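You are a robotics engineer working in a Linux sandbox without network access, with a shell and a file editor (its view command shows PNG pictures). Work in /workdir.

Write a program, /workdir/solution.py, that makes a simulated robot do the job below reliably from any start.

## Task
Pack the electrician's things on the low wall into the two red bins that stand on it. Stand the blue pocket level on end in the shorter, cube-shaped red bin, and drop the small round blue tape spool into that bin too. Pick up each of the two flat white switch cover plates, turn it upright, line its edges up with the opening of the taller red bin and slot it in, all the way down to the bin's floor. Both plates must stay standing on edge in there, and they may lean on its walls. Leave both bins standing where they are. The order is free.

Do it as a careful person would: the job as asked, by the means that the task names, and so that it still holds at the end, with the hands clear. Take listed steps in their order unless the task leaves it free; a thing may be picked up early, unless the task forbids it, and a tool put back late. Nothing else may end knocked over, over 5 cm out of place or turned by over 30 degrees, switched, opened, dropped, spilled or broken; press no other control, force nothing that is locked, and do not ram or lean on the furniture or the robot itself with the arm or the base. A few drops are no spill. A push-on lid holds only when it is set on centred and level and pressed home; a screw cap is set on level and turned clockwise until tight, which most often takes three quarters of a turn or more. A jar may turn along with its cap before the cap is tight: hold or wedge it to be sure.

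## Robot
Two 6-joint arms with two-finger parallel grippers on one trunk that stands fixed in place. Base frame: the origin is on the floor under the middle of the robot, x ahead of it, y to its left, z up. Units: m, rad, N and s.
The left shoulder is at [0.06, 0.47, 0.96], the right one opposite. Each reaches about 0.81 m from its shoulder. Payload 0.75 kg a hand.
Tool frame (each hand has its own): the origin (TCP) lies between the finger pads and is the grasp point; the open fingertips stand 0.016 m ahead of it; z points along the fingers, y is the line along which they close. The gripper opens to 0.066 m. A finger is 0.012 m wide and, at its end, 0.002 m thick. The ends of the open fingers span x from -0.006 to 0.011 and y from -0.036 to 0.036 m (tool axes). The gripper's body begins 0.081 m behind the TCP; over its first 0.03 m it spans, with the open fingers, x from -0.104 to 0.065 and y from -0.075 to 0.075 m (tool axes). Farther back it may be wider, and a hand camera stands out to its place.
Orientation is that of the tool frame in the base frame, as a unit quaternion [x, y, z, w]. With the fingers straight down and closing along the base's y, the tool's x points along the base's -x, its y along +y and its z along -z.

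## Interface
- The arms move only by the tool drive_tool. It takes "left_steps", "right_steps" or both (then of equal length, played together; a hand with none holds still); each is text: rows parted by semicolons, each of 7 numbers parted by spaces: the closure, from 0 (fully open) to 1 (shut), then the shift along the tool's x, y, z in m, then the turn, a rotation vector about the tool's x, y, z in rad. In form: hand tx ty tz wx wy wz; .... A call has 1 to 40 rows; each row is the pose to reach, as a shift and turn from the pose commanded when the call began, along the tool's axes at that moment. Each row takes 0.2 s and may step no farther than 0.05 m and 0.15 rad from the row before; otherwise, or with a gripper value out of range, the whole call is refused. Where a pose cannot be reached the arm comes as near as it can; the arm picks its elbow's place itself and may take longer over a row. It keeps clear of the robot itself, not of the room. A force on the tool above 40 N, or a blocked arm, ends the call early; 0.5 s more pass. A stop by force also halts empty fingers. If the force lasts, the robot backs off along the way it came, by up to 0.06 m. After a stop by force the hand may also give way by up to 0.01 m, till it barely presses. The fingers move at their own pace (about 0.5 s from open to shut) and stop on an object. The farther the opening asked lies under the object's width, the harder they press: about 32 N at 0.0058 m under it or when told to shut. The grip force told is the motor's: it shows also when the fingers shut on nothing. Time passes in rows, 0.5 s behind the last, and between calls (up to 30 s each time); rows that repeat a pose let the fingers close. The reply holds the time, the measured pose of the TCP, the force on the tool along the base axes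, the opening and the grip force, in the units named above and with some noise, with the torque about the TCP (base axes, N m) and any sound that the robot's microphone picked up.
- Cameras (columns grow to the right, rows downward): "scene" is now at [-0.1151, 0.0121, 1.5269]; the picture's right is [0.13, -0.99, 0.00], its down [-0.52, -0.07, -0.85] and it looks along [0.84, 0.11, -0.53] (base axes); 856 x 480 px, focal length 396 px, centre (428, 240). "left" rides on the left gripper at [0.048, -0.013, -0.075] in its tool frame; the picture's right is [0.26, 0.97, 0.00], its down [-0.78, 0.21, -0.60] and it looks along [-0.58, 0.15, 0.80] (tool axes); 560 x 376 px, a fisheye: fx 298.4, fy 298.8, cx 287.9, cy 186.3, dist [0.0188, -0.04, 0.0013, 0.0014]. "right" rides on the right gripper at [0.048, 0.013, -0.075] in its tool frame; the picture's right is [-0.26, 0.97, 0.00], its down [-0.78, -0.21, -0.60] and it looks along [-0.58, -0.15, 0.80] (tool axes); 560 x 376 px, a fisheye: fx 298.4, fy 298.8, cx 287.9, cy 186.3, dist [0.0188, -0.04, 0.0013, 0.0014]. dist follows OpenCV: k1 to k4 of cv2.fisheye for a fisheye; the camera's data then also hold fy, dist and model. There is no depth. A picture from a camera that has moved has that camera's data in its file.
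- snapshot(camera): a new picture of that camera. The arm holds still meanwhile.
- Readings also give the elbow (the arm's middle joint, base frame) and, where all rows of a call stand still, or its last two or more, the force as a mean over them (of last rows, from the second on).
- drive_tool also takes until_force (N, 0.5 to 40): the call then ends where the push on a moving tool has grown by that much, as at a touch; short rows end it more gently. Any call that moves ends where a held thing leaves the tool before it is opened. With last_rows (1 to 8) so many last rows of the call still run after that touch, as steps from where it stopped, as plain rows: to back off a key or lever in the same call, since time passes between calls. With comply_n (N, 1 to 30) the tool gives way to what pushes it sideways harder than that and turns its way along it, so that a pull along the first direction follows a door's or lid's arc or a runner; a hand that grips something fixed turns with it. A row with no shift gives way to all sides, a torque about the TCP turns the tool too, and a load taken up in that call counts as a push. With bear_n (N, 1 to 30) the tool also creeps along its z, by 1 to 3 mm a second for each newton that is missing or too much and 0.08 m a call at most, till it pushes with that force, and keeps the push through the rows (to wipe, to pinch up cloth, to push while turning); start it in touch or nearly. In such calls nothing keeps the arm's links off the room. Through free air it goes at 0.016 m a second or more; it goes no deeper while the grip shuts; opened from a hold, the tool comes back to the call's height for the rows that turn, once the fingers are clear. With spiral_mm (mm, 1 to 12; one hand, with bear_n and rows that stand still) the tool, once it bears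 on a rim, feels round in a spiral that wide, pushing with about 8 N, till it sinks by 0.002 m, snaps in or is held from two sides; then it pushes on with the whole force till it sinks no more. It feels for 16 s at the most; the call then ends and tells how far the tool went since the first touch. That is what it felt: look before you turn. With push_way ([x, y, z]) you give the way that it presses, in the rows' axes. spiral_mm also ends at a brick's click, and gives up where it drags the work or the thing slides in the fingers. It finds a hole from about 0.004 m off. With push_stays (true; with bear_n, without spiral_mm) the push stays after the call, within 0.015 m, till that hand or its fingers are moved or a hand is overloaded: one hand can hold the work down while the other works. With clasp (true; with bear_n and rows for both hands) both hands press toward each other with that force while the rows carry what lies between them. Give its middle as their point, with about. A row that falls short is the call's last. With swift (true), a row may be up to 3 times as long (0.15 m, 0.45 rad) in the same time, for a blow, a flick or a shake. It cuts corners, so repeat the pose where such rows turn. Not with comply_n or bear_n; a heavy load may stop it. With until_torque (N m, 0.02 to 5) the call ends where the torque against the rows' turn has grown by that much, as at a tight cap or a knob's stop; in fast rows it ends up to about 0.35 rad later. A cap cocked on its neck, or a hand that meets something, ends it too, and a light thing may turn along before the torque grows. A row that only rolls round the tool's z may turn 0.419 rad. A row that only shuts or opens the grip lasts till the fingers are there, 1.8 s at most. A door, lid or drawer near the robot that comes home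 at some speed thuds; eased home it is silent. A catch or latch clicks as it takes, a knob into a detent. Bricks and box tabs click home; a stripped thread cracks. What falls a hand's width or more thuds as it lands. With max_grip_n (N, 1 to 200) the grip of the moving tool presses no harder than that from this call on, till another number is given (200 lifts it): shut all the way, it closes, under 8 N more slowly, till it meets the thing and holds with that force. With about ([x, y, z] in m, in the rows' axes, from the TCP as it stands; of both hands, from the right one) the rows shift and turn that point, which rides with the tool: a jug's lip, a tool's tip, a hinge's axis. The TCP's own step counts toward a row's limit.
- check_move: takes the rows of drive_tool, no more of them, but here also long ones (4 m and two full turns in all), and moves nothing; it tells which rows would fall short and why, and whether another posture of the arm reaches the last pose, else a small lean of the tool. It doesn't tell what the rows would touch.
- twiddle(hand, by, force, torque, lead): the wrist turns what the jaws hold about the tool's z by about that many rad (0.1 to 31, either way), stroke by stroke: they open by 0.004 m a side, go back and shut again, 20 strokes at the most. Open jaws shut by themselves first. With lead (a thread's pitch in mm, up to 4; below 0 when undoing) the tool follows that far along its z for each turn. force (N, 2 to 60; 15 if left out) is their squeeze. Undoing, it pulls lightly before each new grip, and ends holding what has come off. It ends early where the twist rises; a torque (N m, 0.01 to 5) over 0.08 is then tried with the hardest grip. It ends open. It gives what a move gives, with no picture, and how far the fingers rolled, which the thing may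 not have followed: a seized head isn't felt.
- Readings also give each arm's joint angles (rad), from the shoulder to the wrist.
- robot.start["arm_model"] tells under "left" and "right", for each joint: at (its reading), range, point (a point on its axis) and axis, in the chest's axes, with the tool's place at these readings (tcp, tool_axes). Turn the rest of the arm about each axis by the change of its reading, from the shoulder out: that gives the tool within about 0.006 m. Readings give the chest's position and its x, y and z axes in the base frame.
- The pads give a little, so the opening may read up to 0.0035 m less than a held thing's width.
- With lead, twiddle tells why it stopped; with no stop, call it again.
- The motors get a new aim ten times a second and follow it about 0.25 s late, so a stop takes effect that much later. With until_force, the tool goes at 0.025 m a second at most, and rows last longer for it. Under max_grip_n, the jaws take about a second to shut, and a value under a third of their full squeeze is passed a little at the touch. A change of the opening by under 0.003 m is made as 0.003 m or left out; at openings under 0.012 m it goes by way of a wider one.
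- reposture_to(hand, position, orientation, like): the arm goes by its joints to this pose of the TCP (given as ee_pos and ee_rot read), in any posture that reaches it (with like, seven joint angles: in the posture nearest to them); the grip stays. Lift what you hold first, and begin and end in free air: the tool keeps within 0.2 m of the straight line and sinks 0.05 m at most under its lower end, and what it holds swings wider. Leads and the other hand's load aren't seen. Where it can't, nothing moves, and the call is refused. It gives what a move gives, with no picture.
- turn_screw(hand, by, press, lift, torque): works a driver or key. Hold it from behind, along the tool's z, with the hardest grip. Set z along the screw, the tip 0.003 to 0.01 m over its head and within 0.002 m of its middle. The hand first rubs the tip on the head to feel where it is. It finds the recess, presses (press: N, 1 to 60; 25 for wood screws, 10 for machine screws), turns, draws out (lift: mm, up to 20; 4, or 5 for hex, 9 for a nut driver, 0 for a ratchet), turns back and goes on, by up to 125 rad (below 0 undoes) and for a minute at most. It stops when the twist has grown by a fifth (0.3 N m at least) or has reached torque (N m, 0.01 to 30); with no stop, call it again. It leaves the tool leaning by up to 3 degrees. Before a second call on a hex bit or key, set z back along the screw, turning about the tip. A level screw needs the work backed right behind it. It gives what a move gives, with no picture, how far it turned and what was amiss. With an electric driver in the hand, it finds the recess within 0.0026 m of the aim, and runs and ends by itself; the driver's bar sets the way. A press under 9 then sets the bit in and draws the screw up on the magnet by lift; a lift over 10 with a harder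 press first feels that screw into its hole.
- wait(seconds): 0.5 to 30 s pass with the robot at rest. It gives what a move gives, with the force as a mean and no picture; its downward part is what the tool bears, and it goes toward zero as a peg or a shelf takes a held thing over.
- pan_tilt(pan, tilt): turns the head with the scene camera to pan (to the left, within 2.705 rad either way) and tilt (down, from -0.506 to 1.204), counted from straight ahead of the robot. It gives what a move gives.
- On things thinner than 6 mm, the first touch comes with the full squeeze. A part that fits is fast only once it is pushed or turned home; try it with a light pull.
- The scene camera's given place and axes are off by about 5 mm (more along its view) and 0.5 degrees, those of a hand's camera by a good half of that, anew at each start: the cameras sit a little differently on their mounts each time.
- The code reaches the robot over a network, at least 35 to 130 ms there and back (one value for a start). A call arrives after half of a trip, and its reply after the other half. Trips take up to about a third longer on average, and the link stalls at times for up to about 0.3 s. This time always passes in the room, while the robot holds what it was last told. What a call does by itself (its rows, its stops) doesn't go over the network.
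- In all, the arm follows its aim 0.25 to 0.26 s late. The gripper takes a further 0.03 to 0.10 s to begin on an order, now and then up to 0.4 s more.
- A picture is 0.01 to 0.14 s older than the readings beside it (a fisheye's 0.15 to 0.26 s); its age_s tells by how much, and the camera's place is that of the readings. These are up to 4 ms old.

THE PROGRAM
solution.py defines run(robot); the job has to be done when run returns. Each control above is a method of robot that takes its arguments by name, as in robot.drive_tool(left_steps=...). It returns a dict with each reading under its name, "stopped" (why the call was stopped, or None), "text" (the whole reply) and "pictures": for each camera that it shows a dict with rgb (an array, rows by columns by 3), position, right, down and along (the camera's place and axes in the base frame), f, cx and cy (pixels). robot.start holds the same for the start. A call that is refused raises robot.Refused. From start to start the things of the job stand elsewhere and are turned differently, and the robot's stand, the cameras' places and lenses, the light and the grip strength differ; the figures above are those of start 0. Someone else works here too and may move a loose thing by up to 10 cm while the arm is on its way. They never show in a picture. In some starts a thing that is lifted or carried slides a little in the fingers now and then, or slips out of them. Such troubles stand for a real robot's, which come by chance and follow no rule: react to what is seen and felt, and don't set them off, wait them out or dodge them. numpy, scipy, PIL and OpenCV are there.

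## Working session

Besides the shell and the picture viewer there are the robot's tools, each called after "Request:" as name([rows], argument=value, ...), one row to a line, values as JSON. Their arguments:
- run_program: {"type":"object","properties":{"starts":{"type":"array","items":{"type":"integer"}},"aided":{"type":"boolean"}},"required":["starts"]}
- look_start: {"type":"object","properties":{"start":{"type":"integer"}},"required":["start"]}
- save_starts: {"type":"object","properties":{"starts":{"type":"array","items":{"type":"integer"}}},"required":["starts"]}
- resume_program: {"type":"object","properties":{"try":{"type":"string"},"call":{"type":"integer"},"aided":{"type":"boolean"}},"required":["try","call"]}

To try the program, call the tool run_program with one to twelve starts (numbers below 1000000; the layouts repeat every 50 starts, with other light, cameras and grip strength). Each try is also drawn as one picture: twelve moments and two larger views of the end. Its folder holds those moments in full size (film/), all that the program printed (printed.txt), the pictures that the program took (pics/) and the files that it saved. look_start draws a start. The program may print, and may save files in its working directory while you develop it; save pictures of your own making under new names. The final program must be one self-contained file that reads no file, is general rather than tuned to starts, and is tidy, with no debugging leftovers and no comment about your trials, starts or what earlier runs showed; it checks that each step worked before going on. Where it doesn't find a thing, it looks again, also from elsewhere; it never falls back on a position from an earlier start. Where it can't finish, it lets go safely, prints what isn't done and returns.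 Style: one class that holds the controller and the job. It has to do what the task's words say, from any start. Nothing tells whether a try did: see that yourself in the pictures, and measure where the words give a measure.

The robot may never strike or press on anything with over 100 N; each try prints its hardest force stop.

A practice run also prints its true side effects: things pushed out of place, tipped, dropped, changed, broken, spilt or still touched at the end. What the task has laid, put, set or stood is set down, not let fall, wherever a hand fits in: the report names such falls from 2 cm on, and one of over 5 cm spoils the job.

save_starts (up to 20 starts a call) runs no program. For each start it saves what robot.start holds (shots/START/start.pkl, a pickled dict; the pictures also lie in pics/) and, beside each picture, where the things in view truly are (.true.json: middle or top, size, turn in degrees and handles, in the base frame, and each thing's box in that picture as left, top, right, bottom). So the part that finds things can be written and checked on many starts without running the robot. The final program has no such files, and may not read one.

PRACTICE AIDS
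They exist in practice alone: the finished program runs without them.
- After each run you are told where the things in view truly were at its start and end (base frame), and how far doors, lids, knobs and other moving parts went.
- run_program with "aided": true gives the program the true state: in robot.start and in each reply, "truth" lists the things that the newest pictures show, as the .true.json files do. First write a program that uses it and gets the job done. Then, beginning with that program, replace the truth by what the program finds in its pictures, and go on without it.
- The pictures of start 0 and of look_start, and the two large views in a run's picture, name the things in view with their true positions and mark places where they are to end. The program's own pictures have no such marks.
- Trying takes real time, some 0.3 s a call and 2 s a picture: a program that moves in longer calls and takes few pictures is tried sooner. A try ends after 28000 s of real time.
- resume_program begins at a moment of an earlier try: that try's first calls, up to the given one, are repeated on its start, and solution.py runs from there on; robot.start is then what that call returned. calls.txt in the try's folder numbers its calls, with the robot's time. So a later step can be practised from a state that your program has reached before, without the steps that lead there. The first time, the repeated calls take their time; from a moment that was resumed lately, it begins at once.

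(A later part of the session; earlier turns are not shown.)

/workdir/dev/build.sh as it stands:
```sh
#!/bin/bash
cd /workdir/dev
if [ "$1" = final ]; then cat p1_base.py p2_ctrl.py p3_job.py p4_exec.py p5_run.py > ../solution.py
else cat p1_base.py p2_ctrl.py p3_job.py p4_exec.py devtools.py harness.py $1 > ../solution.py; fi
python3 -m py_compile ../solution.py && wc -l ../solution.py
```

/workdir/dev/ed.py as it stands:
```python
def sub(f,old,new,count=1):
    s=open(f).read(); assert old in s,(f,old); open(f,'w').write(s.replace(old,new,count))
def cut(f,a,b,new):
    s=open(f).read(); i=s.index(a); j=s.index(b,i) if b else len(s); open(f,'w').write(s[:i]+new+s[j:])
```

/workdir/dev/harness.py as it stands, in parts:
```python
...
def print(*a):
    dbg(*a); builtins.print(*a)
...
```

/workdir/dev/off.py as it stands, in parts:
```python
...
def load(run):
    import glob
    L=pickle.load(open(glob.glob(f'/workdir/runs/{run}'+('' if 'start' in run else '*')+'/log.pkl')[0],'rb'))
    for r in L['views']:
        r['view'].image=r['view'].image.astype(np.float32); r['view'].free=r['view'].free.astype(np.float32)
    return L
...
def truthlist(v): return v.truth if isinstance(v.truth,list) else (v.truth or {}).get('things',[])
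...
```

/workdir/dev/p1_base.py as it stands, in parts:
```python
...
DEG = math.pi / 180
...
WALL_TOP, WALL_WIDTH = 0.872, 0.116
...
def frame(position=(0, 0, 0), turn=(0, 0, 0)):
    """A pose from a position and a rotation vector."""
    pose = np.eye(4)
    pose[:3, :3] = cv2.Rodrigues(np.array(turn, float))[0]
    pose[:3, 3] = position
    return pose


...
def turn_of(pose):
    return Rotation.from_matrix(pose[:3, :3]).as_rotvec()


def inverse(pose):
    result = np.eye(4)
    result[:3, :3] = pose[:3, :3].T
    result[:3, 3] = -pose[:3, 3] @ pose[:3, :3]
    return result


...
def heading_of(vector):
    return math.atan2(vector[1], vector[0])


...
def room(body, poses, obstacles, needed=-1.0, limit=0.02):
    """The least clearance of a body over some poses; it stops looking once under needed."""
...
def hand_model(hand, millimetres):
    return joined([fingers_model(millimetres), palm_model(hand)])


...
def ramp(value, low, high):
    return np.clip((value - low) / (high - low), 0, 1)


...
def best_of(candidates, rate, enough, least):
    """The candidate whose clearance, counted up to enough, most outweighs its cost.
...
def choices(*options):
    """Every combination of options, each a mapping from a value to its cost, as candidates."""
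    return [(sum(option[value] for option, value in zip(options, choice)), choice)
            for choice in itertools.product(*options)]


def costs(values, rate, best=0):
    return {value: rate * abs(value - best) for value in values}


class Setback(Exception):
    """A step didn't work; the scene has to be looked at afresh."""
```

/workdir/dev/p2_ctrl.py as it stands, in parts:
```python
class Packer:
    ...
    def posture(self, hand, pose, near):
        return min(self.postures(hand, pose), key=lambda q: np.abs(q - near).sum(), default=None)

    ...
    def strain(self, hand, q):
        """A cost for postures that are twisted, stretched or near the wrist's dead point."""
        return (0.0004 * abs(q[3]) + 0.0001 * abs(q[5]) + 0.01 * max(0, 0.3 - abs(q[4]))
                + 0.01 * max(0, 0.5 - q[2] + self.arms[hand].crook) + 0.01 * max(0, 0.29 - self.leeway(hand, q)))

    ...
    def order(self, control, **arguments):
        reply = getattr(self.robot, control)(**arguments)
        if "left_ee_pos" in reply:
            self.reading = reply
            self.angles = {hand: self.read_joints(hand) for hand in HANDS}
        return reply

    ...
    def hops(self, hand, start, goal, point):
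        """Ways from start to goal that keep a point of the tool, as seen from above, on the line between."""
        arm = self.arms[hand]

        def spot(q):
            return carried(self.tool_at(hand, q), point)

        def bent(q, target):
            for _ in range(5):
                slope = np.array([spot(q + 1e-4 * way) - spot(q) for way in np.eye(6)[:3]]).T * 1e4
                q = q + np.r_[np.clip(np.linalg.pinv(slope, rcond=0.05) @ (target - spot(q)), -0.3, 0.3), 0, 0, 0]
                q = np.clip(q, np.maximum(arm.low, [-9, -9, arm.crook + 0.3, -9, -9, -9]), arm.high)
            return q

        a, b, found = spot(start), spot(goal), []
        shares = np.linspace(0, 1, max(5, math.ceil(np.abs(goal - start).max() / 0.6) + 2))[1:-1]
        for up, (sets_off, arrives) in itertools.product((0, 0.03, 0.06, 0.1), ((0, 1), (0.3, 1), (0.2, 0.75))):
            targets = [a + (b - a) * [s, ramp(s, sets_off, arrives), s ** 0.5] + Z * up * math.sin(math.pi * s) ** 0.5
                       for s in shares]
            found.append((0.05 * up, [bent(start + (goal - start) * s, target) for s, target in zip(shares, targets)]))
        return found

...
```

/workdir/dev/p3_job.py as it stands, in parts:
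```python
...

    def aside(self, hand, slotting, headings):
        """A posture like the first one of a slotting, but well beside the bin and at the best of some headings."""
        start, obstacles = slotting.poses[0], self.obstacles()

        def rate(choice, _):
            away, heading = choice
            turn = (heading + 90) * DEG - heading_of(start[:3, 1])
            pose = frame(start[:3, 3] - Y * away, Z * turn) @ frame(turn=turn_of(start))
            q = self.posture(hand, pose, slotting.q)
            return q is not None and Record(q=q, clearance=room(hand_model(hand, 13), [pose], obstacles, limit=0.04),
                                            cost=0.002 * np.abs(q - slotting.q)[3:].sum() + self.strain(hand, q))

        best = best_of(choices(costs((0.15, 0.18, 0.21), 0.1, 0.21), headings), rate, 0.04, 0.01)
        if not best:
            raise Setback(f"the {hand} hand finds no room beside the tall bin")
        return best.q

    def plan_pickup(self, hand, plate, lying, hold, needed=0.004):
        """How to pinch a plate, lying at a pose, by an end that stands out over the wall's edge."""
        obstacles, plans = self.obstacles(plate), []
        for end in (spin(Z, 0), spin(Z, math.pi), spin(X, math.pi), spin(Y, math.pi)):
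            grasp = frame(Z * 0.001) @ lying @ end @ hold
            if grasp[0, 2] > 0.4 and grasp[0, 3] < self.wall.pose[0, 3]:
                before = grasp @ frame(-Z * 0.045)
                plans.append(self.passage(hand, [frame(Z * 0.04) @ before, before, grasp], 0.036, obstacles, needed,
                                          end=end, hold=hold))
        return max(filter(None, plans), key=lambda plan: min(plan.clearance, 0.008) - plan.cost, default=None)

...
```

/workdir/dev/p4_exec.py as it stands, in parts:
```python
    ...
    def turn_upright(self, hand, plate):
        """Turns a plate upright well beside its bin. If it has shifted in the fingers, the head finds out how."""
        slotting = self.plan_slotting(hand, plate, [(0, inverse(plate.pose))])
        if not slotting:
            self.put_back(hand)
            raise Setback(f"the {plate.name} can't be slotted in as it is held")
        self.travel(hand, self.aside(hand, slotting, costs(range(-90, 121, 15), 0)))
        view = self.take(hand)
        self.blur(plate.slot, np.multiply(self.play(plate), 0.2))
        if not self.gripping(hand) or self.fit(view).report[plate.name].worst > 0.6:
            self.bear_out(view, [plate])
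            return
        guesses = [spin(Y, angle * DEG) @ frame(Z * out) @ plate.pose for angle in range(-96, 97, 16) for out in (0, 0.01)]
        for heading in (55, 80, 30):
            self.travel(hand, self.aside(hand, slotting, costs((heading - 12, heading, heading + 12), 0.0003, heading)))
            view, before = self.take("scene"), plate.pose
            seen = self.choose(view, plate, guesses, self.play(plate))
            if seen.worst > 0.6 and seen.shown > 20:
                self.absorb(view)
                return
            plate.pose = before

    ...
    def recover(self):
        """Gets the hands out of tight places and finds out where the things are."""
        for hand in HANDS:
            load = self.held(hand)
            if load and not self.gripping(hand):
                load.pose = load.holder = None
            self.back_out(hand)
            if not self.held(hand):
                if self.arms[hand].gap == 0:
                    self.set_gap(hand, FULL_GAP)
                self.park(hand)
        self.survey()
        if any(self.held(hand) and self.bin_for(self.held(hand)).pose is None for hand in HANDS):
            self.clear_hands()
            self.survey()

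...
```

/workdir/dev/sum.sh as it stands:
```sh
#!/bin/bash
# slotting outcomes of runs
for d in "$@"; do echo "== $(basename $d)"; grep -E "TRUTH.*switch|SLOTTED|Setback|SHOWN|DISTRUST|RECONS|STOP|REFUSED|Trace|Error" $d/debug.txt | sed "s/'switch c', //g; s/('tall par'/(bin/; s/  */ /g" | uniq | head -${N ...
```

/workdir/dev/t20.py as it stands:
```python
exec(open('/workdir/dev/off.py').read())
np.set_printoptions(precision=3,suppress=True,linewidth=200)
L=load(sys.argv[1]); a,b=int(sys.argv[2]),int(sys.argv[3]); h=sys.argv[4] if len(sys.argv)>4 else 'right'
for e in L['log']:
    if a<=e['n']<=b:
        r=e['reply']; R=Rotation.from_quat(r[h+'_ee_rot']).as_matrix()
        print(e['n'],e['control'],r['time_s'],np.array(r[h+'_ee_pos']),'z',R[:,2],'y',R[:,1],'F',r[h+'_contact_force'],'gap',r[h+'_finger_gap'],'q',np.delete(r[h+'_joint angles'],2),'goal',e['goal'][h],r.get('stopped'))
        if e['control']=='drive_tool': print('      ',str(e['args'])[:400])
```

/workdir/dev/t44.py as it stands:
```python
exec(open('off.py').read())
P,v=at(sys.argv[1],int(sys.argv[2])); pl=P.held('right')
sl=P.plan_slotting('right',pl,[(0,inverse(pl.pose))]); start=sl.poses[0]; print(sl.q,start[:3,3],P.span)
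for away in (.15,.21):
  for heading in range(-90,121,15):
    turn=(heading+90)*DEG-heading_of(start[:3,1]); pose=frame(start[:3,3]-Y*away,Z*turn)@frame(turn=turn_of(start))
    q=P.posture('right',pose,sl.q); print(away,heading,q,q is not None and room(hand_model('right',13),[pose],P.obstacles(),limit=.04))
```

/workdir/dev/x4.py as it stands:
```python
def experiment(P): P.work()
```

```bash
cd /workdir/dev; sed -i 's/turn = (heading + 90) \* DEG - heading_of(start\[:3, 1\])/turn = (heading - 90) * DEG - heading_of(start[:3, 1])/' p3_job.py; sed -i 's/(heading+90)/(heading-90)/; s/(.15,.21)/(.21,)/' t44.py; python3 t44.py 025_start29 55; python3 - <<'E'
exec(open('off.py').read())
np.set_printoptions(precision=3,suppress=True,linewidth=200)
import glob
# what moved and when (truth jumps of loose things between views)
for run in sorted(glob.glob('../runs/025_*')):
    L=load(run.split('/')[-1]); last={}
    for r in L['views']:
        for k in truthlist(r['view']):
            if 'bin' in k['name'] and 'centre' in k:
                c=np.array(k['centre']); n=k['name']
                if n in last and np.abs(c-last[n]).max()>.0025: print(run[-11:],'v',r['n'],n,(c-last[n])*1e3)
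                if n not in last or np.abs(c-last[n]).max()>.0025: last[n]=c
E
grep -B3 -A3 "RECONSIDER v43\|RECONSIDER v70" ../runs/025_start17/debug.txt | cut -c1-180
```

```text
[ 0.6   0.5   0.94 -2.77 -0.62 -0.21] [ 0.57 -0.05  1.14] (np.float64(-0.4502707641341986), np.float64(0.5501638597898567))
0.21 -90 None False
0.21 -75 None False
0.21 -60 None False
0.21 -45 [ 0.68  0.55  0.85 -0.99  1.56 -1.62] 0.04
0.21 -30 [ 0.65  0.36  1.16 -0.95  1.26 -1.67] 0.04
0.21 -15 [ 0.59  0.22  1.36 -0.89  0.96 -1.81] 0.04
0.21 0 [ 0.51  0.13  1.49 -0.69  0.67 -2.1 ] 0.04
0.21 15 [ 0.39  0.08  1.55 -0.16  0.47 -2.74] 0.04
0.21 30 [ 0.27  0.09  1.53 -2.57 -0.47 -0.45] 0.04
0.21 45 [ 0.17  0.16  1.45 -2.22 -0.72 -0.91] 0.04
0.21 60 [ 0.09  0.28  1.28 -2.09 -1.02 -1.12] 0.04
0.21 75 [ 0.05  0.44  1.04 -2.05 -1.32 -1.22] 0.04
0.21 90 [ 0.03  0.67  0.66 -2.01 -1.64 -1.22] 0.04
0.21 105 None False
0.21 120 None False
025_start22 v 57 tall parts bin [ 0. -3.  0.]
 v40 c198 right sur 17 tall 0.91/71 (11,-5,1,-0°); cube 0.69/47; leve 0.77/28 (12,-1,-0,72°); firs 0.95/49 (10,-7,-0,-0°); seco 0.93/40 (9,-7,1,-1°);
 v41 c200 scene sur 3 wall 0.98/44; tall 0.90/51 (11,-5,0,-0°); cube 0.92/44; leve 0.89/24 (12,-1,-0,78°); firs 0.95/32 (10,-7,-0,-0°); seco 0.90/26 (11,-6,-1,-2°);
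 v42 c204 right sur 5 tall 0.95/88 (10,-5,0,-0°); cube 0.65/59; leve 0.70/30 (12,-2,-0,69°); firs 0.95/49 (10,-7,-0,-0°); seco 0.99/41 (9,-6,-1,-1°);
   RECONSIDER v43 tall bin 0.05/0.03/83 True moved 5 mm 0°
 v43 c208 right sur 9 tall 0.98/80 (8,-8,0,-0°); cube 0.59/49; firs 0.92/42 (9,-7,-0,-0°); seco 0.92/24 (8,-7,-2,-3°);
   release right at [ 0.5986 -0.2094  0.9928] err [ 0.  -0.1 -1.5] 0.3° F [-12.4, -7.1, -2.5] gap 0.0042
   c211 gap 0.013 -> 0.0132
--
 v67 c303 right sur 5 tall 0.97/57 (10,-5,0,0°); cube 0.68/47; leve 0.72/28 (11,-1,-0,67°); firs 0.94/45 (8,-5,0,-1°);
 v68 c305 scene sur 1 wall 0.98/44; tall 0.92/50 (10,-5,0,0°); cube 0.92/44; leve 0.88/24 (11,-1,-0,68°); firs 0.96/26 (9,-4,1,-1°);
 v69 c309 right sur 2 tall 0.96/90 (10,-5,0,0°); cube 0.71/59; leve 0.76/30 (10,-1,-0,66°); firs 1.00/47 (9,-5,-1,-1°);
   RECONSIDER v70 tall bin 0.08/0.03/85 True moved 4 mm 0°
 v70 c313 right sur 6 tall 0.97/84 (6,-7,0,-0°); cube 0.61/57; leve 0.83/6 (10,-1,-0,66°); firs 0.85/45 (7,-6,-3,-2°);
   release right at [ 0.5936 -0.2064  0.9946] err [-0.9 -0.5 -2.1] 0.4° F [-28.2, -14.7, -9.2] gap 0.0042
   c316 gap 0.013 -> 0.0132
```

```bash
cd /workdir/dev; grep -n -A32 -m1 "PLAN spool" ../runs/025_start29/debug.txt | cut -c1-200; python3 t20.py 025_start29 76 84 left | cut -c1-150; grep -n -B6 -A3 "STOP 55" ../runs/025_start22/debug.txt | cut -c1-200
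```

```text
23:  PLAN spool 0.0s ('cl 0.0124', array([ 0.61,  0.7 ,  0.96, -0.02,  1.1 ,  0.02]), '', '')
24- v15 c69 left sur 16 wall 0.52/11; tall 0.87/37 (-5,5,1,-1°); spoo 0.94/105 (-4,4,0,0°);
25- v16 c72 left sur 1 tall 0.94/24 (-5,5,1,-1°); spoo 0.91/125 (-5,4,0,0°);
26- v17 c75 left sur 1 tall 0.98/9 (-5,6,1,-1°); spoo 0.89/131 (-5,4,0,0°);
27-   c76 gap 0.000 -> 0.0409
28-   c77 gap 0.000 -> 0.0403
29- v18 c80 left sur 1 tall 0.63/32 (-5,5,1,-0°); spoo 0.96/97 (-5,4,0,0°);
30-  PLAN cube bin 0.6s ('cl 0.0055', array([ 0.04,  0.4 ,  1.17, -0.16,  1.41,  0.88]), '', '')
31-   ROUTE [(576, 124, 913), (570, 213, 957), (563, 303, 976), (556, 392, 990), (550, 481, 1002)]
32-   STOP 83 stopped (left hand): the held thing left the tool; the commanded pose is now the measured one
33-Setback: the left arm was stopped: stopped (left hand): the held thing left the tool; the commanded pose is now the measured one
34- v19 c86 scene sur 0 wall 0.89/42; tall 0.91/56 (-5,5,1,-0°); cube 0.97/25 (-7,5,1,0°); firs 0.98/27 (-7,6,-0,0°); seco 0.57/34 (-6,5,-0,0°);
35-  PLAN cube bin 0.6s ('cl 0.0055', array([ 0.04,  0.4 ,  1.17, -0.16,  1.41,  0.88]), '', '')
36-   ROUTE [(562, 305, 976), (559, 349, 989), (556, 394, 994), (553, 438, 998), (550, 482, 1002)]
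37-Setback: the spool has slipped out of the fingers
38-   c93 gap 0.066 -> 0.0661
39- v21 c99 scene sur 0 wall 0.90/44; tall 0.91/56; cube 0.95/39 (-7,6,1,0°); leve 0.27/25 (-8,9,-0,52°); spoo 0.90/24 (-3,6,0,0°); firs 0.98/27 (-7,6,-0,0°); seco 0.57/34 (-6,5,-0,0°);
40-  PLAN spool 0.0s ('cl 0.0135', array([ 0.34,  0.56,  1.16, -0.02,  1.2 ,  0.02]), '', '')
41- v22 c104 left sur 5 cube 0.93/42 (-7,6,1,0°); spoo 0.97/106 (-5,5,0,0°);
42- v23 c107 left sur 1 cube 0.92/18 (-7,5,1,0°); spoo 0.98/125 (-5,5,0,0°);
43- v24 c110 left sur 0 spoo 0.95/133 (-5,5,0,0°);
44-   c111 gap 0.000 -> 0.0409
45-   c112 gap 0.000 -> 0.0403
46- v25 c115 left sur 1 cube 0.89/18 (-7,6,1,0°); spoo 0.93/95 (-6,5,1,0°);
47-  PLAN cube bin 0.6s ('cl 0.0072', array([ 0.04,  0.39,  1.18, -0.15,  1.42,  0.88]), '', '')
48-   ROUTE [(576, 296, 913), (569, 343, 957), (563, 389, 976), (556, 435, 990), (550, 482, 1002)]
49- v26 c121 left sur 4 cube 0.88/70 (-8,5,0,0°); leve 0.76/47 (-8,9,-0,52°); spoo 0.85/98 (-9,5,2,0°);
50- v27 c125 left sur 1 cube 0.87/71 (-8,5,0,0°); leve 0.67/51 (-8,9,-0,52°); spoo 0.74/97 (-9,4,2,0°);
51-   release left at [0.5515 0.485  0.9853] err [0.3 0.4 1.8] 0.1° F [5.6, -0.4, 6.9] gap 0.0403
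52-   c127 gap 0.060 -> 0.0603
53-   c131 gap 0.066 -> 0.0661
54- v28 c134 left sur 2 wall 0.99/45; cube 0.79/115 (-8,5,0,0°); leve 0.51/81 (-8,9,-0,62°);
55-   TRUTH v28 [('pocket l', (0.592, 0.51, 0.961), 42.0), ('thread t', (0.558, 0.478, 0.882), 59.0), ('parts bi', (0.566, 0.487, 0.919), 84.0)]
76 drive_tool 83.5 [0.583 0.112 0.898] z [ 0.336 -0.203 -0.92 ] y [0.547 0.837 0.015] F [0.8, 0.7, 4.0] gap 0.0409 q [ 0.609  0.808  0.902 -0.031  1.0
       {'left_steps': '1.00000 0.00000 0.00000 0.00000 0.00000 0.00000 0.00000; 1.00000 0.00000 0.00000 0.00000 0.00000 0.00000 0.00000; 1.00000 0.000
77 drive_tool 84.6 [0.583 0.112 0.898] z [ 0.337 -0.201 -0.92 ] y [0.547 0.837 0.017] F [5.3, -3.5, 5.7] gap 0.0403 q [ 0.611  0.808  0.902 -0.033  1.
       {'left_steps': '1.00000 0.00000 0.00000 0.00000 0.00000 0.00000 0.00000; 1.00000 0.00000 0.00000 0.00000 0.00000 0.00000 0.00000; 1.00000 0.000
78 drive_tool 86.3 [0.582 0.112 0.931] z [ 0.333 -0.2   -0.921] y [0.545 0.838 0.016] F [-3.9, 1.2, -8.5] gap 0.0403 q [ 0.611  0.794  0.82  -0.031  1
       {'left_steps': '1.00000 -0.01204 0.00051 -0.02631 0.00034 -0.03479 -0.00125; 1.00000 -0.01455 0.00077 -0.03206 -0.00057 -0.03587 -0.00153; 1.00
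79 wait 87.4 [0.582 0.112 0.932] z [ 0.335 -0.2   -0.921] y [0.545 0.838 0.016] F [-2.0, 0.9, -8.9] gap 0.0403 q [ 0.611  0.792  0.819 -0.031  1.131  
81 reposture_to 89.2 [0.58  0.203 0.977] z [ 0.324 -0.107 -0.94 ] y [ 0.265  0.964 -0.018] F [24.4, -13.4, 2.3] gap 0.0403 q [ 0.496  0.597  1.007 -0.
82 reposture_to 90.1 [0.577 0.294 0.994] z [ 0.278 -0.007 -0.961] y [-0.077  0.997 -0.029] F [24.7, -9.2, 3.9] gap 0.0403 q [ 0.361  0.489  1.121 -0.0
83 reposture_to 90.8 [0.575 0.298 0.995] z [ 0.274 -0.003 -0.962] y [-0.087  0.996 -0.028] F [-7.0, 2.2, -2.0] gap 0.0229 q [ 0.356  0.482  1.127 -0.0
84 pan_tilt 91.9 [0.575 0.296 0.995] z [ 0.274 -0.004 -0.962] y [-0.083  0.996 -0.028] F [-10.6, 5.0, -4.0] gap 0.0 q [ 0.358  0.482  1.127 -0.094  1.
17- v12 c47 left sur 0 wall 1.00/5; cube 0.92/104 (4,7,0,-0°); leve 0.88/141 (5,8,-0,-0°);
18- v13 c50 left sur 2 cube 0.91/99 (4,7,0,-0°); leve 0.85/141 (5,8,-0,-0°);
19-   c51 gap 0.000 -> 0.0313
20- v14 c54 left sur 1 cube 0.96/42 (4,7,1,-0°); leve 0.95/103 (5,7,-0,-0°);
21-  PLAN cube bin 0.0s ('cl 0.0200', array([ 0.46,  0.36,  1.24, -0.95,  1.23, -1.73]), '', '')
22-   ROUTE [(557, 208, 918), (565, 208, 995), (572, 208, 1026), (579, 239, 1047), (587, 272, 1063), (594, 306, 1073), (602, 339, 1079), (609, 373, 1070)]
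23:   STOP 55 stopped (left hand): the held thing left the tool; the commanded pose is now the measured one
24-Setback: the left arm was stopped: stopped (left hand): the held thing left the tool; the commanded pose is now the measured one
25-   c56 gap 0.066 -> 0.0660
26- v15 c61 scene sur 0 wall 0.96/42; tall 0.92/68; cube 0.91/56 (4,7,1,-0°); leve 0.80/47 (6,7,-0,-0°); spoo 0.86/24 (7,6,0,0°); firs 0.92/39 (4,6,-0,0°); seco 0.81/42 (5,5,-0,0°);
```

```bash
cd /workdir/dev; python3 - <<'E'
from ed import *
cut('p3_job.py','    def aside(self','    def plan_pickup','''    def beside_bin(self, hand, slotting, headings):
        """A posture like the first one of a slotting, but low over the wall beside the bin, at the best of some headings."""
        start, obstacles = slotting.poses[0], self.obstacles()
        middle = inverse(slotting.hold)[:3, 3]

        def rate(choice, _):
            away, height, heading = choice
            spot = (self.wall.pose[0, 3] + WALL_WIDTH / 2, self.tall.pose[1, 3] - away, WALL_TOP + height)
            turn = (heading - 90) * DEG - heading_of(start[:3, 1])
            pose = frame(spot, Z * turn) @ frame(turn=turn_of(start)) @ frame(-middle)
            q = self.posture(hand, pose, slotting.q)
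            return q is not None and Record(q=q, clearance=room(hand_model(hand, 13), [pose], obstacles, limit=0.04),
                                            cost=0.002 * np.abs(q - slotting.q)[3:].sum() + self.strain(hand, q))

        best = best_of(choices(costs((0.15, 0.18, 0.21), 0.1, 0.21), costs((0.105, 0.14, 0.2), 0.1, 0.105), headings),
                       rate, 0.04, 0.01)
        if not best:
            raise Setback(f"the {hand} hand finds no room beside the tall bin")
        return best.q

''')
sub('p4_exec.py','self.aside(hand, slotting, costs(range(-90, 121, 15), 0))','self.beside_bin(hand, slotting, costs(range(-60, 106, 15), 0.00002, 15))')
sub('p4_exec.py','self.aside(hand','self.beside_bin(hand')
sub('p2_ctrl.py','''        for up, (sets_off, arrives) in itertools.product((0, 0.03, 0.06, 0.1), ((0, 1), (0.3, 1), (0.2, 0.75))):
            targets = [a + (b - a) * [s, ramp(s, sets_off, arrives), s ** 0.5] + Z * up * math.sin(math.pi * s) ** 0.5
                       for s in shares]
            found.append((0.05 * up, [bent(start + (goal - start) * s, target) for s, target in zip(shares, targets)]))
''','''        rises = ((0, 2), (0, 1), (0, 0.5), (0.03, 0.5), (0.06, 0.5), (0.1, 0.5))
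        for (up, power), (sets_off, arrives) in itertools.product(rises, ((0, 1), (0.3, 1), (0.2, 0.75))):
            targets = [a + (b - a) * [s, ramp(s, sets_off, arrives), s ** power] + Z * up * math.sin(math.pi * s) ** 0.5
                       for s in shares]
            found.append((0.05 * up + 0.002 * (2 - power),
                          [bent(start + (goal - start) * s, target) for s, target in zip(shares, targets)]))
''')
sub('p4_exec.py','''        """Gets the hands out of tight places and finds out where the things are."""
''','''        """Gets the hands out of tight places and finds out where the things are."""
        self.order("wait", seconds=1.0)
''')
E
./build.sh x4.py
```

```text
2037 ../solution.py
```

Request:
run_program(starts=[29,78,77,50,54,53,70,68], aided=true)

```text
start 29: the program ran to its end; ended at 426 s after 367 calls; force stops 0; side effects: none; picture: runs/026_start29/film.png
truly, at the start (base frame, m): pocket level middle [0.568, 0.273, 0.883], turned -133.0 degrees; thread tape spool middle [0.581, 0.12, 0.878], turned -47.0 degrees; switch cover plate middle [0.55, -0.28, 0.875], turned -90.0 degrees; switch cover plate middle [0.56, -0.397, 0.875], turned -90.0 degrees; tall parts bin middle [0.564, -0.014, 0.939], turned 134.0 degrees
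truly, at the end (base frame, m): pocket level middle [0.591, 0.512, 0.961], turned 46.0 degrees; parts bin top [0.566, 0.487, 0.876], turned 84.0 degrees; thread tape spool middle [0.556, 0.478, 0.882], turned 34.0 degrees; switch cover plate middle [0.583, -0.034, 0.932], turned -46.0 degrees; switch cover plate middle [0.563, -0.013, 0.933], turned 133.0 degrees; bottle cap middle [0.575, -0.64, 1.162], turned -90.0 degrees; steel water bottle middle [0.575, -0.64, 0.997], turned -90.0 degrees; parts bin middle [0.566, 0.487, 0.919], turned 84.0 degrees; sealed wire nut pack middle [0.564, -0.526, 0.906], turned -100.0 degrees; shed door key middle [0.531, 0.669, 0.873], turned to -0.0 degrees (shut -22.0, open 22.0); key bunch middle [0.57, 0.607, 0.879], turned -90.0 degrees; side door key middle [0.57, 0.689, 0.873], turned to 0.0 degrees (shut -22.0, open 22.0)
truly, parts that move: shed door key turns from -22 (shut) to 22 (open) degrees: -0 at the start, -0 to -0 on the way, -0 at the end; side door key turns from -22 (shut) to 22 (open) degrees: 0 at the start, 0 to 0 on the way, 0 at the end; front door key turns from -22 (shut) to 22 (open) degrees: 0 at the start, 0 to 0 on the way, 0 at the end
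Setback: the left arm was stopped: stopped in row 6 (left hand): the held thing left the tool; the commanded pose is now the measured one
calls 367 pictures 88 real 441 s sim 425.6

start 78: the program ran to its end; ended at 291 s after 253 calls; force stops 0; side effects: none; picture: runs/026_start78/film.png
truly, at the start (base frame, m): pocket level middle [0.568, 0.386, 0.883], turned -141.0 degrees; thread tape spool middle [0.583, 0.144, 0.878], turned 174.0 degrees; switch cover plate middle [0.578, -0.133, 0.875], turned -156.0 degrees; switch cover plate middle [0.571, -0.344, 0.875], turned 172.0 degrees; bottle cap middle [0.575, -0.59, 1.162], turned -90.0 degrees; steel water bottle middle [0.575, -0.59, 0.997], turned -90.0 degrees; sealed wire nut pack middle [0.564, -0.476, 0.906], turned -100.0 degrees; tall parts bin middle [0.586, 0.027, 0.939], turned -80.0 degrees
truly, at the end (base frame, m): pocket level middle [0.613, 0.55, 0.961], turned 31.0 degrees; parts bin top [0.585, 0.53, 0.876], turned 177.0 degrees; thread tape spool middle [0.576, 0.534, 0.882], turned -120.0 degrees; switch cover plate middle [0.587, 0.008, 0.931], turned -81.0 degrees; bottle cap middle [0.575, -0.59, 1.162], turned -90.0 degrees; steel water bottle middle [0.575, -0.59, 0.997], turned -90.0 degrees; sealed wire nut pack middle [0.564, -0.476, 0.906], turned -100.0 degrees; parts bin middle [0.585, 0.53, 0.919], turned 177.0 degrees; shed door key middle [0.531, 0.719, 0.873], turned to -0.0 degrees (shut -22.0, open 22.0); key bunch middle [0.57, 0.657, 0.879], turned -90.0 degrees; brad box middle [0.575, -0.782, 0.939], turned -62.0 degrees; pin nail box middle [0.585, -0.7, 0.881], turned 10.0 degrees
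truly, parts that move: shed door key turns from -22 (shut) to 22 (open) degrees: -0 at the start, -0 to -0 on the way, -0 at the end; front door key turns from -22 (shut) to 22 (open) degrees: 0 at the start, 0 to 0 on the way, 0 at the end; side door key turns from -22 (shut) to 22 (open) degrees: 0 at the start, 0 to 0 on the way, 0 at the end
calls 253 pictures 58 real 298 s sim 290.5

start 77: the program ran to its end; ended at 451 s after 383 calls; force stops 0; side effects: none; picture: runs/026_start77/film.png
truly, at the start (base frame, m): pocket level middle [0.535, 0.306, 0.883], turned -83.0 degrees; thread tape spool middle [0.599, 0.137, 0.878], turned -150.0 degrees; switch cover plate middle [0.55, -0.23, 0.875], turned -90.0 degrees; switch cover plate middle [0.56, -0.347, 0.875], turned -90.0 degrees; bottle cap middle [0.575, -0.59, 1.162], turned -90.0 degrees; steel water bottle middle [0.575, -0.59, 0.997], turned -90.0 degrees; sealed wire nut pack middle [0.564, -0.476, 0.906], turned -100.0 degrees
truly, at the end (base frame, m): pocket level middle [0.581, 0.535, 0.961], turned -126.0 degrees; parts bin top [0.557, 0.512, 0.876], turned -95.0 degrees; thread tape spool middle [0.541, 0.498, 0.882], turned -82.0 degrees; switch cover plate middle [0.593, -0.055, 0.933], turned 137.0 degrees; switch cover plate middle [0.583, -0.043, 0.931], turned -43.0 degrees; bottle cap middle [0.575, -0.59, 1.162], turned -90.0 degrees; steel water bottle middle [0.575, -0.59, 0.997], turned -90.0 degrees; parts bin middle [0.557, 0.512, 0.919], turned -95.0 degrees; sealed wire nut pack middle [0.564, -0.476, 0.906], turned -100.0 degrees; shed door key middle [0.531, 0.719, 0.873], turned to -0.0 degrees (shut -22.0, open 22.0); key bunch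 middle [0.57, 0.657, 0.879], turned -90.0 degrees; brad box middle [0.575, -0.782, 0.939], turned -62.0 degrees; pin nail box middle [0.585, -0.7, 0.881], turned 10.0 degrees
truly, parts that move: shed door key turns from -22 (shut) to 22 (open) degrees: -0 at the start, -0 to -0 on the way, -0 at the end; front door key turns from -22 (shut) to 22 (open) degrees: 0 at the start, 0 to 0 on the way, 0 at the end; side door key turns from -22 (shut) to 22 (open) degrees: 0 at the start, 0 to 0 on the way, 0 at the end
Setback: the level isn't where it was
Setback: the second plate has turned in the fingers
Setback: the second plate has turned in the fingers
Setback: the second plate has turned in the fingers
Setback: the second plate has turned in the fingers
calls 383 pictures 87 real 486 s sim 450.7

start 50: the program ran to its end; ended at 337 s after 268 calls; force stops 0; side effects: none; picture: runs/026_start50/film.png
truly, at the start (base frame, m): pocket level middle [0.59, 0.247, 0.883], turned 66.0 degrees; thread tape spool middle [0.554, -0.022, 0.878], turned -22.0 degrees; switch cover plate middle [0.565, -0.328, 0.875], turned 14.0 degrees; switch cover plate middle [0.56, -0.447, 0.875], turned -90.0 degrees; tall parts bin middle [0.572, -0.14, 0.939], turned 105.0 degrees; shed door key middle [0.531, 0.619, 0.873], turned to -0.0 degrees (shut -22.0, open 22.0); side door key middle [0.57, 0.639, 0.873], turned to 0.0 degrees (shut -22.0, open 22.0); key bunch middle [0.57, 0.557, 0.879], turned -90.0 degrees
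truly, at the end (base frame, m): pocket level middle [0.594, 0.398, 0.961], turned 137.0 degrees; parts bin top [0.57, 0.42, 0.876], turned -90.0 degrees; thread tape spool middle [0.555, 0.435, 0.882], turned -12.0 degrees; switch cover plate middle [0.554, -0.139, 0.93], turned 15.0 degrees; tall parts bin top [0.572, -0.14, 0.876], turned 105.0 degrees; bottle cap middle [0.575, -0.69, 1.162], turned -90.0 degrees; steel water bottle middle [0.575, -0.69, 0.997], turned -90.0 degrees; sealed wire nut pack middle [0.57, -0.576, 0.906], turned -107.0 degrees; shed door key middle [0.531, 0.619, 0.873], turned to -0.0 degrees (shut -22.0, open 22.0); key bunch middle [0.57, 0.557, 0.879], turned -90.0 degrees; parts bin middle [0.57, 0.42, 0.919], turned -90.0 degrees; side door key middle [0.57, 0.639, 0.873], turned to 0.0 degrees (shut -22.0, open 22.0)
truly, parts that move: shed door key turns from -22 (shut) to 22 (open) degrees: -0 at the start, -0 to -0 on the way, -0 at the end; side door key turns from -22 (shut) to 22 (open) degrees: 0 at the start, 0 to 0 on the way, 0 at the end; front door key turns from -22 (shut) to 22 (open) degrees: 0 at the start, 0 to 0 on the way, 0 at the end
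calls 268 pictures 61 real 337 s sim 336.5

start 54: the program ran to its end; ended at 491 s after 383 calls; force stops 0; side effects: none; picture: runs/026_start54/film.png
truly, at the start (base frame, m): pocket level middle [0.59, 0.138, 0.883], turned 106.0 degrees; thread tape spool middle [0.598, -0.091, 0.878], turned -3.0 degrees; switch cover plate middle [0.55, -0.38, 0.875], turned -90.0 degrees; switch cover plate middle [0.56, -0.497, 0.875], turned -90.0 degrees; tall parts bin middle [0.57, -0.25, 0.939], turned -90.0 degrees
truly, at the end (base frame, m): pocket level middle [0.592, 0.359, 0.961], turned 17.0 degrees; parts bin top [0.56, 0.373, 0.876], turned 15.0 degrees; thread tape spool middle [0.551, 0.375, 0.882], turned 30.0 degrees; switch cover plate middle [0.549, -0.251, 0.931], turned 0.0 degrees; tall parts bin top [0.569, -0.251, 0.876], turned -90.0 degrees; bottle cap middle [0.575, -0.741, 1.162], turned -90.0 degrees; shed door key middle [0.531, 0.569, 0.873], turned to -0.0 degrees (shut -22.0, open 22.0); sealed wire nut pack middle [0.564, -0.626, 0.906], turned -100.0 degrees; steel water bottle middle [0.575, -0.741, 0.997], turned -90.0 degrees; key bunch middle [0.57, 0.507, 0.879], turned -90.0 degrees; side door key middle [0.57, 0.589, 0.873], turned to 0.0 degrees (shut -22.0, open 22.0); parts bin middle [0.56, 0.373, 0.919], turned 15.0 degrees; front door key middle [0.609, 0.569, 0.873], turned to 0.0 degrees (shut -22.0, open 22.0)
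truly, parts that move: shed door key turns from -22 (shut) to 22 (open) degrees: -0 at the start, -0 to -0 on the way, -0 at the end; side door key turns from -22 (shut) to 22 (open) degrees: 0 at the start, 0 to 0 on the way, 0 at the end; front door key turns from -22 (shut) to 22 (open) degrees: 0 at the start, 0 to 0 on the way, 0 at the end
calls 383 pictures 83 real 514 s sim 490.6

start 53: the program ran to its end; ended at 375 s after 315 calls; force stops 0; side effects: none; picture: runs/026_start53/film.png
truly, at the start (base frame, m): pocket level middle [0.576, 0.231, 0.883], turned 65.0 degrees; thread tape spool middle [0.541, 0.019, 0.878], turned 45.0 degrees; switch cover plate middle [0.591, -0.273, 0.875], turned -80.0 degrees; switch cover plate middle [0.56, -0.416, 0.875], turned -144.0 degrees; tall parts bin middle [0.556, -0.091, 0.939], turned 22.0 degrees; shed door key middle [0.531, 0.619, 0.873], turned to -0.0 degrees (shut -22.0, open 22.0); side door key middle [0.57, 0.639, 0.873], turned to 0.0 degrees (shut -22.0, open 22.0); key bunch middle [0.57, 0.557, 0.879], turned -90.0 degrees
truly, at the end (base frame, m): pocket level middle [0.597, 0.393, 0.961], turned 166.0 degrees; parts bin top [0.568, 0.412, 0.876], turned 9.0 degrees; thread tape spool middle [0.556, 0.419, 0.882], turned 49.0 degrees; switch cover plate middle [0.557, -0.099, 0.933], turned 115.0 degrees; tall parts bin top [0.556, -0.091, 0.876], turned 22.0 degrees; bottle cap middle [0.575, -0.69, 1.162], turned -90.0 degrees; steel water bottle middle [0.575, -0.69, 0.997], turned -90.0 degrees; sealed wire nut pack middle [0.564, -0.576, 0.906], turned -100.0 degrees; shed door key middle [0.531, 0.619, 0.873], turned to -0.0 degrees (shut -22.0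, open 22.0); key bunch middle [0.57, 0.557, 0.879], turned -90.0 degrees; parts bin middle [0.568, 0.412, 0.919], turned 9.0 degrees; side door key middle [0.57, 0.639, 0.873], turned to 0.0 degrees (shut -22.0, open 22.0)
truly, parts that move: shed door key turns from -22 (shut) to 22 (open) degrees: -0 at the start, -0 to -0 on the way, -0 at the end; side door key turns from -22 (shut) to 22 (open) degrees: 0 at the start, 0 to 0 on the way, 0 at the end; front door key turns from -22 (shut) to 22 (open) degrees: 0 at the start, 0 to 0 on the way, 0 at the end
Setback: the level isn't where it was
calls 315 pictures 66 real 393 s sim 375.0

start 70: the program ran to its end; ended at 374 s after 315 calls; force stops 0; side effects: none; picture: runs/026_start70/film.png
truly, at the start (base frame, m): pocket level middle [0.556, 0.284, 0.883], turned -93.0 degrees; thread tape spool middle [0.567, 0.056, 0.878], turned -144.0 degrees; switch cover plate middle [0.545, -0.298, 0.875], turned 90.0 degrees; switch cover plate middle [0.56, -0.447, 0.875], turned -90.0 degrees; bottle cap middle [0.575, -0.69, 1.162], turned -90.0 degrees; sealed wire nut pack middle [0.564, -0.576, 0.906], turned -100.0 degrees; steel water bottle middle [0.575, -0.69, 0.997], turned -90.0 degrees; shed door key middle [0.531, 0.619, 0.873], turned to -0.0 degrees (shut -22.0, open 22.0); side door key middle [0.57, 0.639, 0.873], turned to 0.0 degrees (shut -22.0, open 22.0); key bunch middle [0.57, 0.557, 0.879], turned -90.0 degrees
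truly, at the end (base frame, m): pocket level middle [0.612, 0.416, 0.961], turned -34.0 degrees; parts bin top [0.585, 0.44, 0.876], turned -179.0 degrees; thread tape spool middle [0.575, 0.449, 0.882], turned -137.0 degrees; tall parts bin top [0.563, -0.102, 0.876], turned -78.0 degrees; bottle cap middle [0.575, -0.69, 1.162], turned -90.0 degrees; steel water bottle middle [0.575, -0.69, 0.997], turned -90.0 degrees; sealed wire nut pack middle [0.564, -0.576, 0.906], turned -100.0 degrees; shed door key middle [0.531, 0.619, 0.873], turned to -0.0 degrees (shut -22.0, open 22.0); key bunch middle [0.57, 0.557, 0.879], turned -90.0 degrees; parts bin middle [0.585, 0.44, 0.919], turned -179.0 degrees; side door key middle [0.57, 0.639, 0.873], turned to 0.0 degrees (shut -22.0, open 22.0)
truly, parts that move: shed door key turns from -22 (shut) to 22 (open) degrees: -0 at the start, -0 to -0 on the way, -0 at the end; side door key turns from -22 (shut) to 22 (open) degrees: 0 at the start, 0 to 0 on the way, 0 at the end; front door key turns from -22 (shut) to 22 (open) degrees: 0 at the start, 0 to 0 on the way, 0 at the end
calls 315 pictures 77 real 399 s sim 374.3

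start 68: the program ran to its end; ended at 345 s after 291 calls; force stops 0; side effects: none; picture: runs/026_start68/film.png
truly, at the start (base frame, m): pocket level middle [0.545, 0.228, 0.883], turned -75.0 degrees; thread tape spool middle [0.54, 0.078, 0.878], turned -79.0 degrees; switch cover plate middle [0.569, -0.315, 0.875], turned -172.0 degrees; switch cover plate middle [0.56, -0.447, 0.875], turned -90.0 degrees; tall parts bin middle [0.559, -0.105, 0.939], turned 168.0 degrees
truly, at the end (base frame, m): pocket level middle [0.585, 0.384, 0.961], turned 140.0 degrees; parts bin top [0.554, 0.403, 0.876], turned 99.0 degrees; thread tape spool middle [0.542, 0.406, 0.882], turned -73.0 degrees; tall parts bin top [0.559, -0.105, 0.876], turned 169.0 degrees; switch cover plate middle [0.556, -0.116, 0.93], turned 78.0 degrees; bottle cap middle [0.575, -0.69, 1.162], turned -90.0 degrees; steel water bottle middle [0.575, -0.69, 0.997], turned -90.0 degrees; sealed wire nut pack middle [0.564, -0.576, 0.906], turned -100.0 degrees; shed door key middle [0.531, 0.619, 0.873], turned to -0.0 degrees (shut -22.0, open 22.0); parts bin middle [0.554, 0.403, 0.919], turned 99.0 degrees; key bunch middle [0.57, 0.557, 0.879], turned -90.0 degrees; side door key middle [0.57, 0.639, 0.873], turned to 0.0 degrees (shut -22.0, open 22.0)
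truly, parts that move: shed door key turns from -22 (shut) to 22 (open) degrees: -0 at the start, -0 to -0 on the way, -0 at the end; side door key turns from -22 (shut) to 22 (open) degrees: 0 at the start, 0 to 0 on the way, 0 at the end; front door key turns from -22 (shut) to 22 (open) degrees: 0 at the start, 0 to 0 on the way, 0 at the end
Setback: the level isn't where it was
calls 291 pictures 66 real 373 s sim 344.4
```

```bash
cd /workdir/dev; ls; ./sum.sh ../runs/026_start* | head -120
```

```text
bak
build.sh
devtools.py
e1.py
e2.py
e3.py
ed.py
harness.py
lean2.py
lean3.py
lean4.py
lean_sim.py
lib.py
off.py
p1_base.py
p2_ctrl.py
p3_job.py
p4_exec.py
p4_old.py
p5_run.py
sheet.py
show.sh
sum.sh
t1.py
t10.py
t11.py
t12.py
t13.py
t14.py
t15.py
t16.py
t17.py
t18.py
t19.py
t2.py
t20.py
t21.py
t22.py
t23.py
t24.py
t25.py
t26.py
t27.py
t28.py
t29.py
t3.py
t30.py
t31.py
t32.py
t33.py
t34.py
t35.py
t36.py
t37.py
t38.py
t39.py
t4.py
t40.py
t41.py
t42.py
t43.py
t44.py
t5.py
t6.py
t7.py
t8.py
t9.py
track.py
vis.py
x1.py
x2.py
x3.py
x4.py
== 026_start29
 STOP 30 stopped in row 6 (left hand): the held thing left the tool; the commanded pose is now the measured one
Setback: the left arm was stopped: stopped in row 6 (left hand): the held thing left the tool; the commanded pose is now the measured one
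 TRUTH v61 [((0.583, -0.034, 0.932), -47.0), (bin, (0.564, -0.014, 0.939), 133.0)]
 SLOTTED second plate planned [270. -7. -6.] est [-27. 0. -9.] lean 15 true [-28. 0. -7.]
 TRUTH v88 [((0.583, -0.034, 0.932), -46.0), ((0.563, -0.013, 0.933), 133.0), (bin, (0.564, -0.014, 0.939), 134.0)]
 SLOTTED first plate planned [270. 5. -6.] est [ 2. -0. -6.] lean 0 true [-28. 0. -7.] [ 1. 0. -6.]
== 026_start50
 RECONSIDER v17 spool 0.46/0.31/122 True moved 3 mm 1°
 TRUTH v38 [((0.555, -0.139, 0.93), 15.0), (bin, (0.572, -0.14, 0.939), 105.0)]
 SLOTTED second plate planned [0. 2. 6.] est [ 1. 18. -10.] lean 19 true [ 5. 16. -9.]
 TRUTH v61 [((0.554, -0.139, 0.93), 15.0), ((0.563, -0.144, 0.93), 15.0), (bin, (0.572, -0.14, 0.939), 105.0)]
 SLOTTED first plate planned [ 0. -10. 6.] est [ 0. 11. -10.] lean 21 true [ 6. 17. -9.] [-1. 10. -9.]
== 026_start53
 RECONSIDER v6 level 0.02/0.01/128 False moved 0 mm 0°
Setback: the level isn't where it was
 SHOWN v45 0.98/0.97/28
 TRUTH v50 [((0.557, -0.099, 0.933), 114.0), (bin, (0.556, -0.091, 0.939), 22.0)]
 SLOTTED first plate planned [ 0. -2. -6.] est [ 0. -7. -6.] lean 0 true [-2. -8. -6.]
 SHOWN v61 0.97/0.96/28
 TRUTH v66 [((0.557, -0.099, 0.933), 115.0), ((0.547, -0.071, 0.931), 112.0), (bin, (0.556, -0.091, 0.939), 22.0)]
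 SLOTTED second plate planned [ 0. -2. 6.] est [-1. 21. -9.] lean 16 true [-2. -8. -6.] [-1. 22. -8.]
== 026_start54
 RECONSIDER v13 level 0.81/0.55/45 False moved 0 mm 0°
 TRUTH v56 [((0.549, -0.251, 0.931), 0.0), (bin, (0.57, -0.251, 0.939), -90.0)]
 SLOTTED second plate planned [0. 2. 6.] est [ 0. 22. -9.] lean 15 true [-0. 21. -8.]
 TRUTH v83 [((0.549, -0.251, 0.931), 0.0), ((0.556, -0.246, 0.931), -179.0), (bin, (0.569, -0.251, 0.939), -90.0)]
 SLOTTED first plate planned [ 0. -4. 8.] est [ 1. 15. -9.] lean 17 true [-0. 20. -8.] [ 5. 13. -8.]
== 026_start68
 RECONSIDER v7 level 0.00/0.00/160 False moved 0 mm 0°
Setback: the level isn't where it was
 TRUTH v42 [((0.553, -0.127, 0.932), -102.0), (bin, (0.559, -0.105, 0.939), 169.0)]
 SLOTTED second plate planned [180. -2. -6.] est [ 1. 23. -8.] lean 14 true [ 2. 23. -7.]
 RECONSIDER v43 first plate 0.66/0.08/126 True moved 4 mm 0°
 SHOWN v61 0.98/0.98/27
 TRUTH v66 [((0.553, -0.127, 0.932), -102.0), ((0.556, -0.116, 0.93), 78.0), (bin, (0.559, -0.105, 0.939), 169.0)]
 SLOTTED first plate planned [180. 10. -6.] est [ 1. 11. -10.] lean 21 true [ 2. 23. -7.] [ 1. 11. -9.]
== 026_start70
 TRUTH v54 [((0.541, -0.106, 0.932), 12.0), (bin, (0.563, -0.102, 0.939), -78.0)]
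 SLOTTED second plate planned [0. 2. 8.] est [ 0. 22. -9.] lean 15 true [ 1. 22. -7.]
 TRUTH v77 [((0.541, -0.106, 0.932), 12.0), ((0.549, -0.099, 0.931), -168.0), (bin, (0.563, -0.102, 0.939), -78.0)]
 SLOTTED first plate planned [ 0. -8. 6.] est [ 1. 12. -10.] lean 20 true [ 1. 22. -7.] [ 6. 13. -8.]
== 026_start77
 RECONSIDER v6 level 0.00/0.00/152 False moved 0 mm 0°
Setback: the level isn't where it was
 RECONSIDER v44 second plate 0.38/0.20/53 False moved 0 mm 0°
Setback: the second plate has turned in the fingers
 RECONSIDER v47 second plate 0.35/0.12/51 False moved 0 mm 0°
Setback: the second plate has turned in the fingers
 RECONSIDER v50 second plate 0.48/0.31/51 False moved 0 mm 0°
Setback: the second plate has turned in the fingers
 RECONSIDER v53 second plate 0.53/0.35/52 False moved 0 mm 0°
Setback: the second plate has turned in the fingers
 RECONSIDER v56 second plate 0.70/0.58/49 False moved 0 mm 0°
 TRUTH v60 [((0.593, -0.055, 0.933), 138.0), (bin, (0.574, -0.032, 0.939), -133.0)]
 SLOTTED second plate planned [ 0. -2. -8.] est [ -1. -27. -7.] lean 10 true [ -4. -30. -6.]
 TRUTH v87 [((0.593, -0.055, 0.933), 137.0), ((0.583, -0.043, 0.931), -43.0), (bin, (0.574, -0.032, 0.939), -133.0)]
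== 026_start78
 TRUTH v43 [((0.588, 0.002, 0.931), -81.0), (bin, (0.584, 0.026, 0.939), -81.0)]
 SLOTTED first plate planned [270. -7. -6.] est [-23. 1. -10.] lean 19 true [-24. 0. -8.]
 TRUTH v58 [((0.588, 0.002, 0.931), -81.0), ((0.587, 0.008, 0.931), -81.0), (bin, (0.585, 0.026, 0.939), -81.0)]
 SLOTTED second plate planned [270. 1. -8.] est [-17. 0. -10.] lean 21 true [-24. 1. -8.] [-18. 1. -8.]
```

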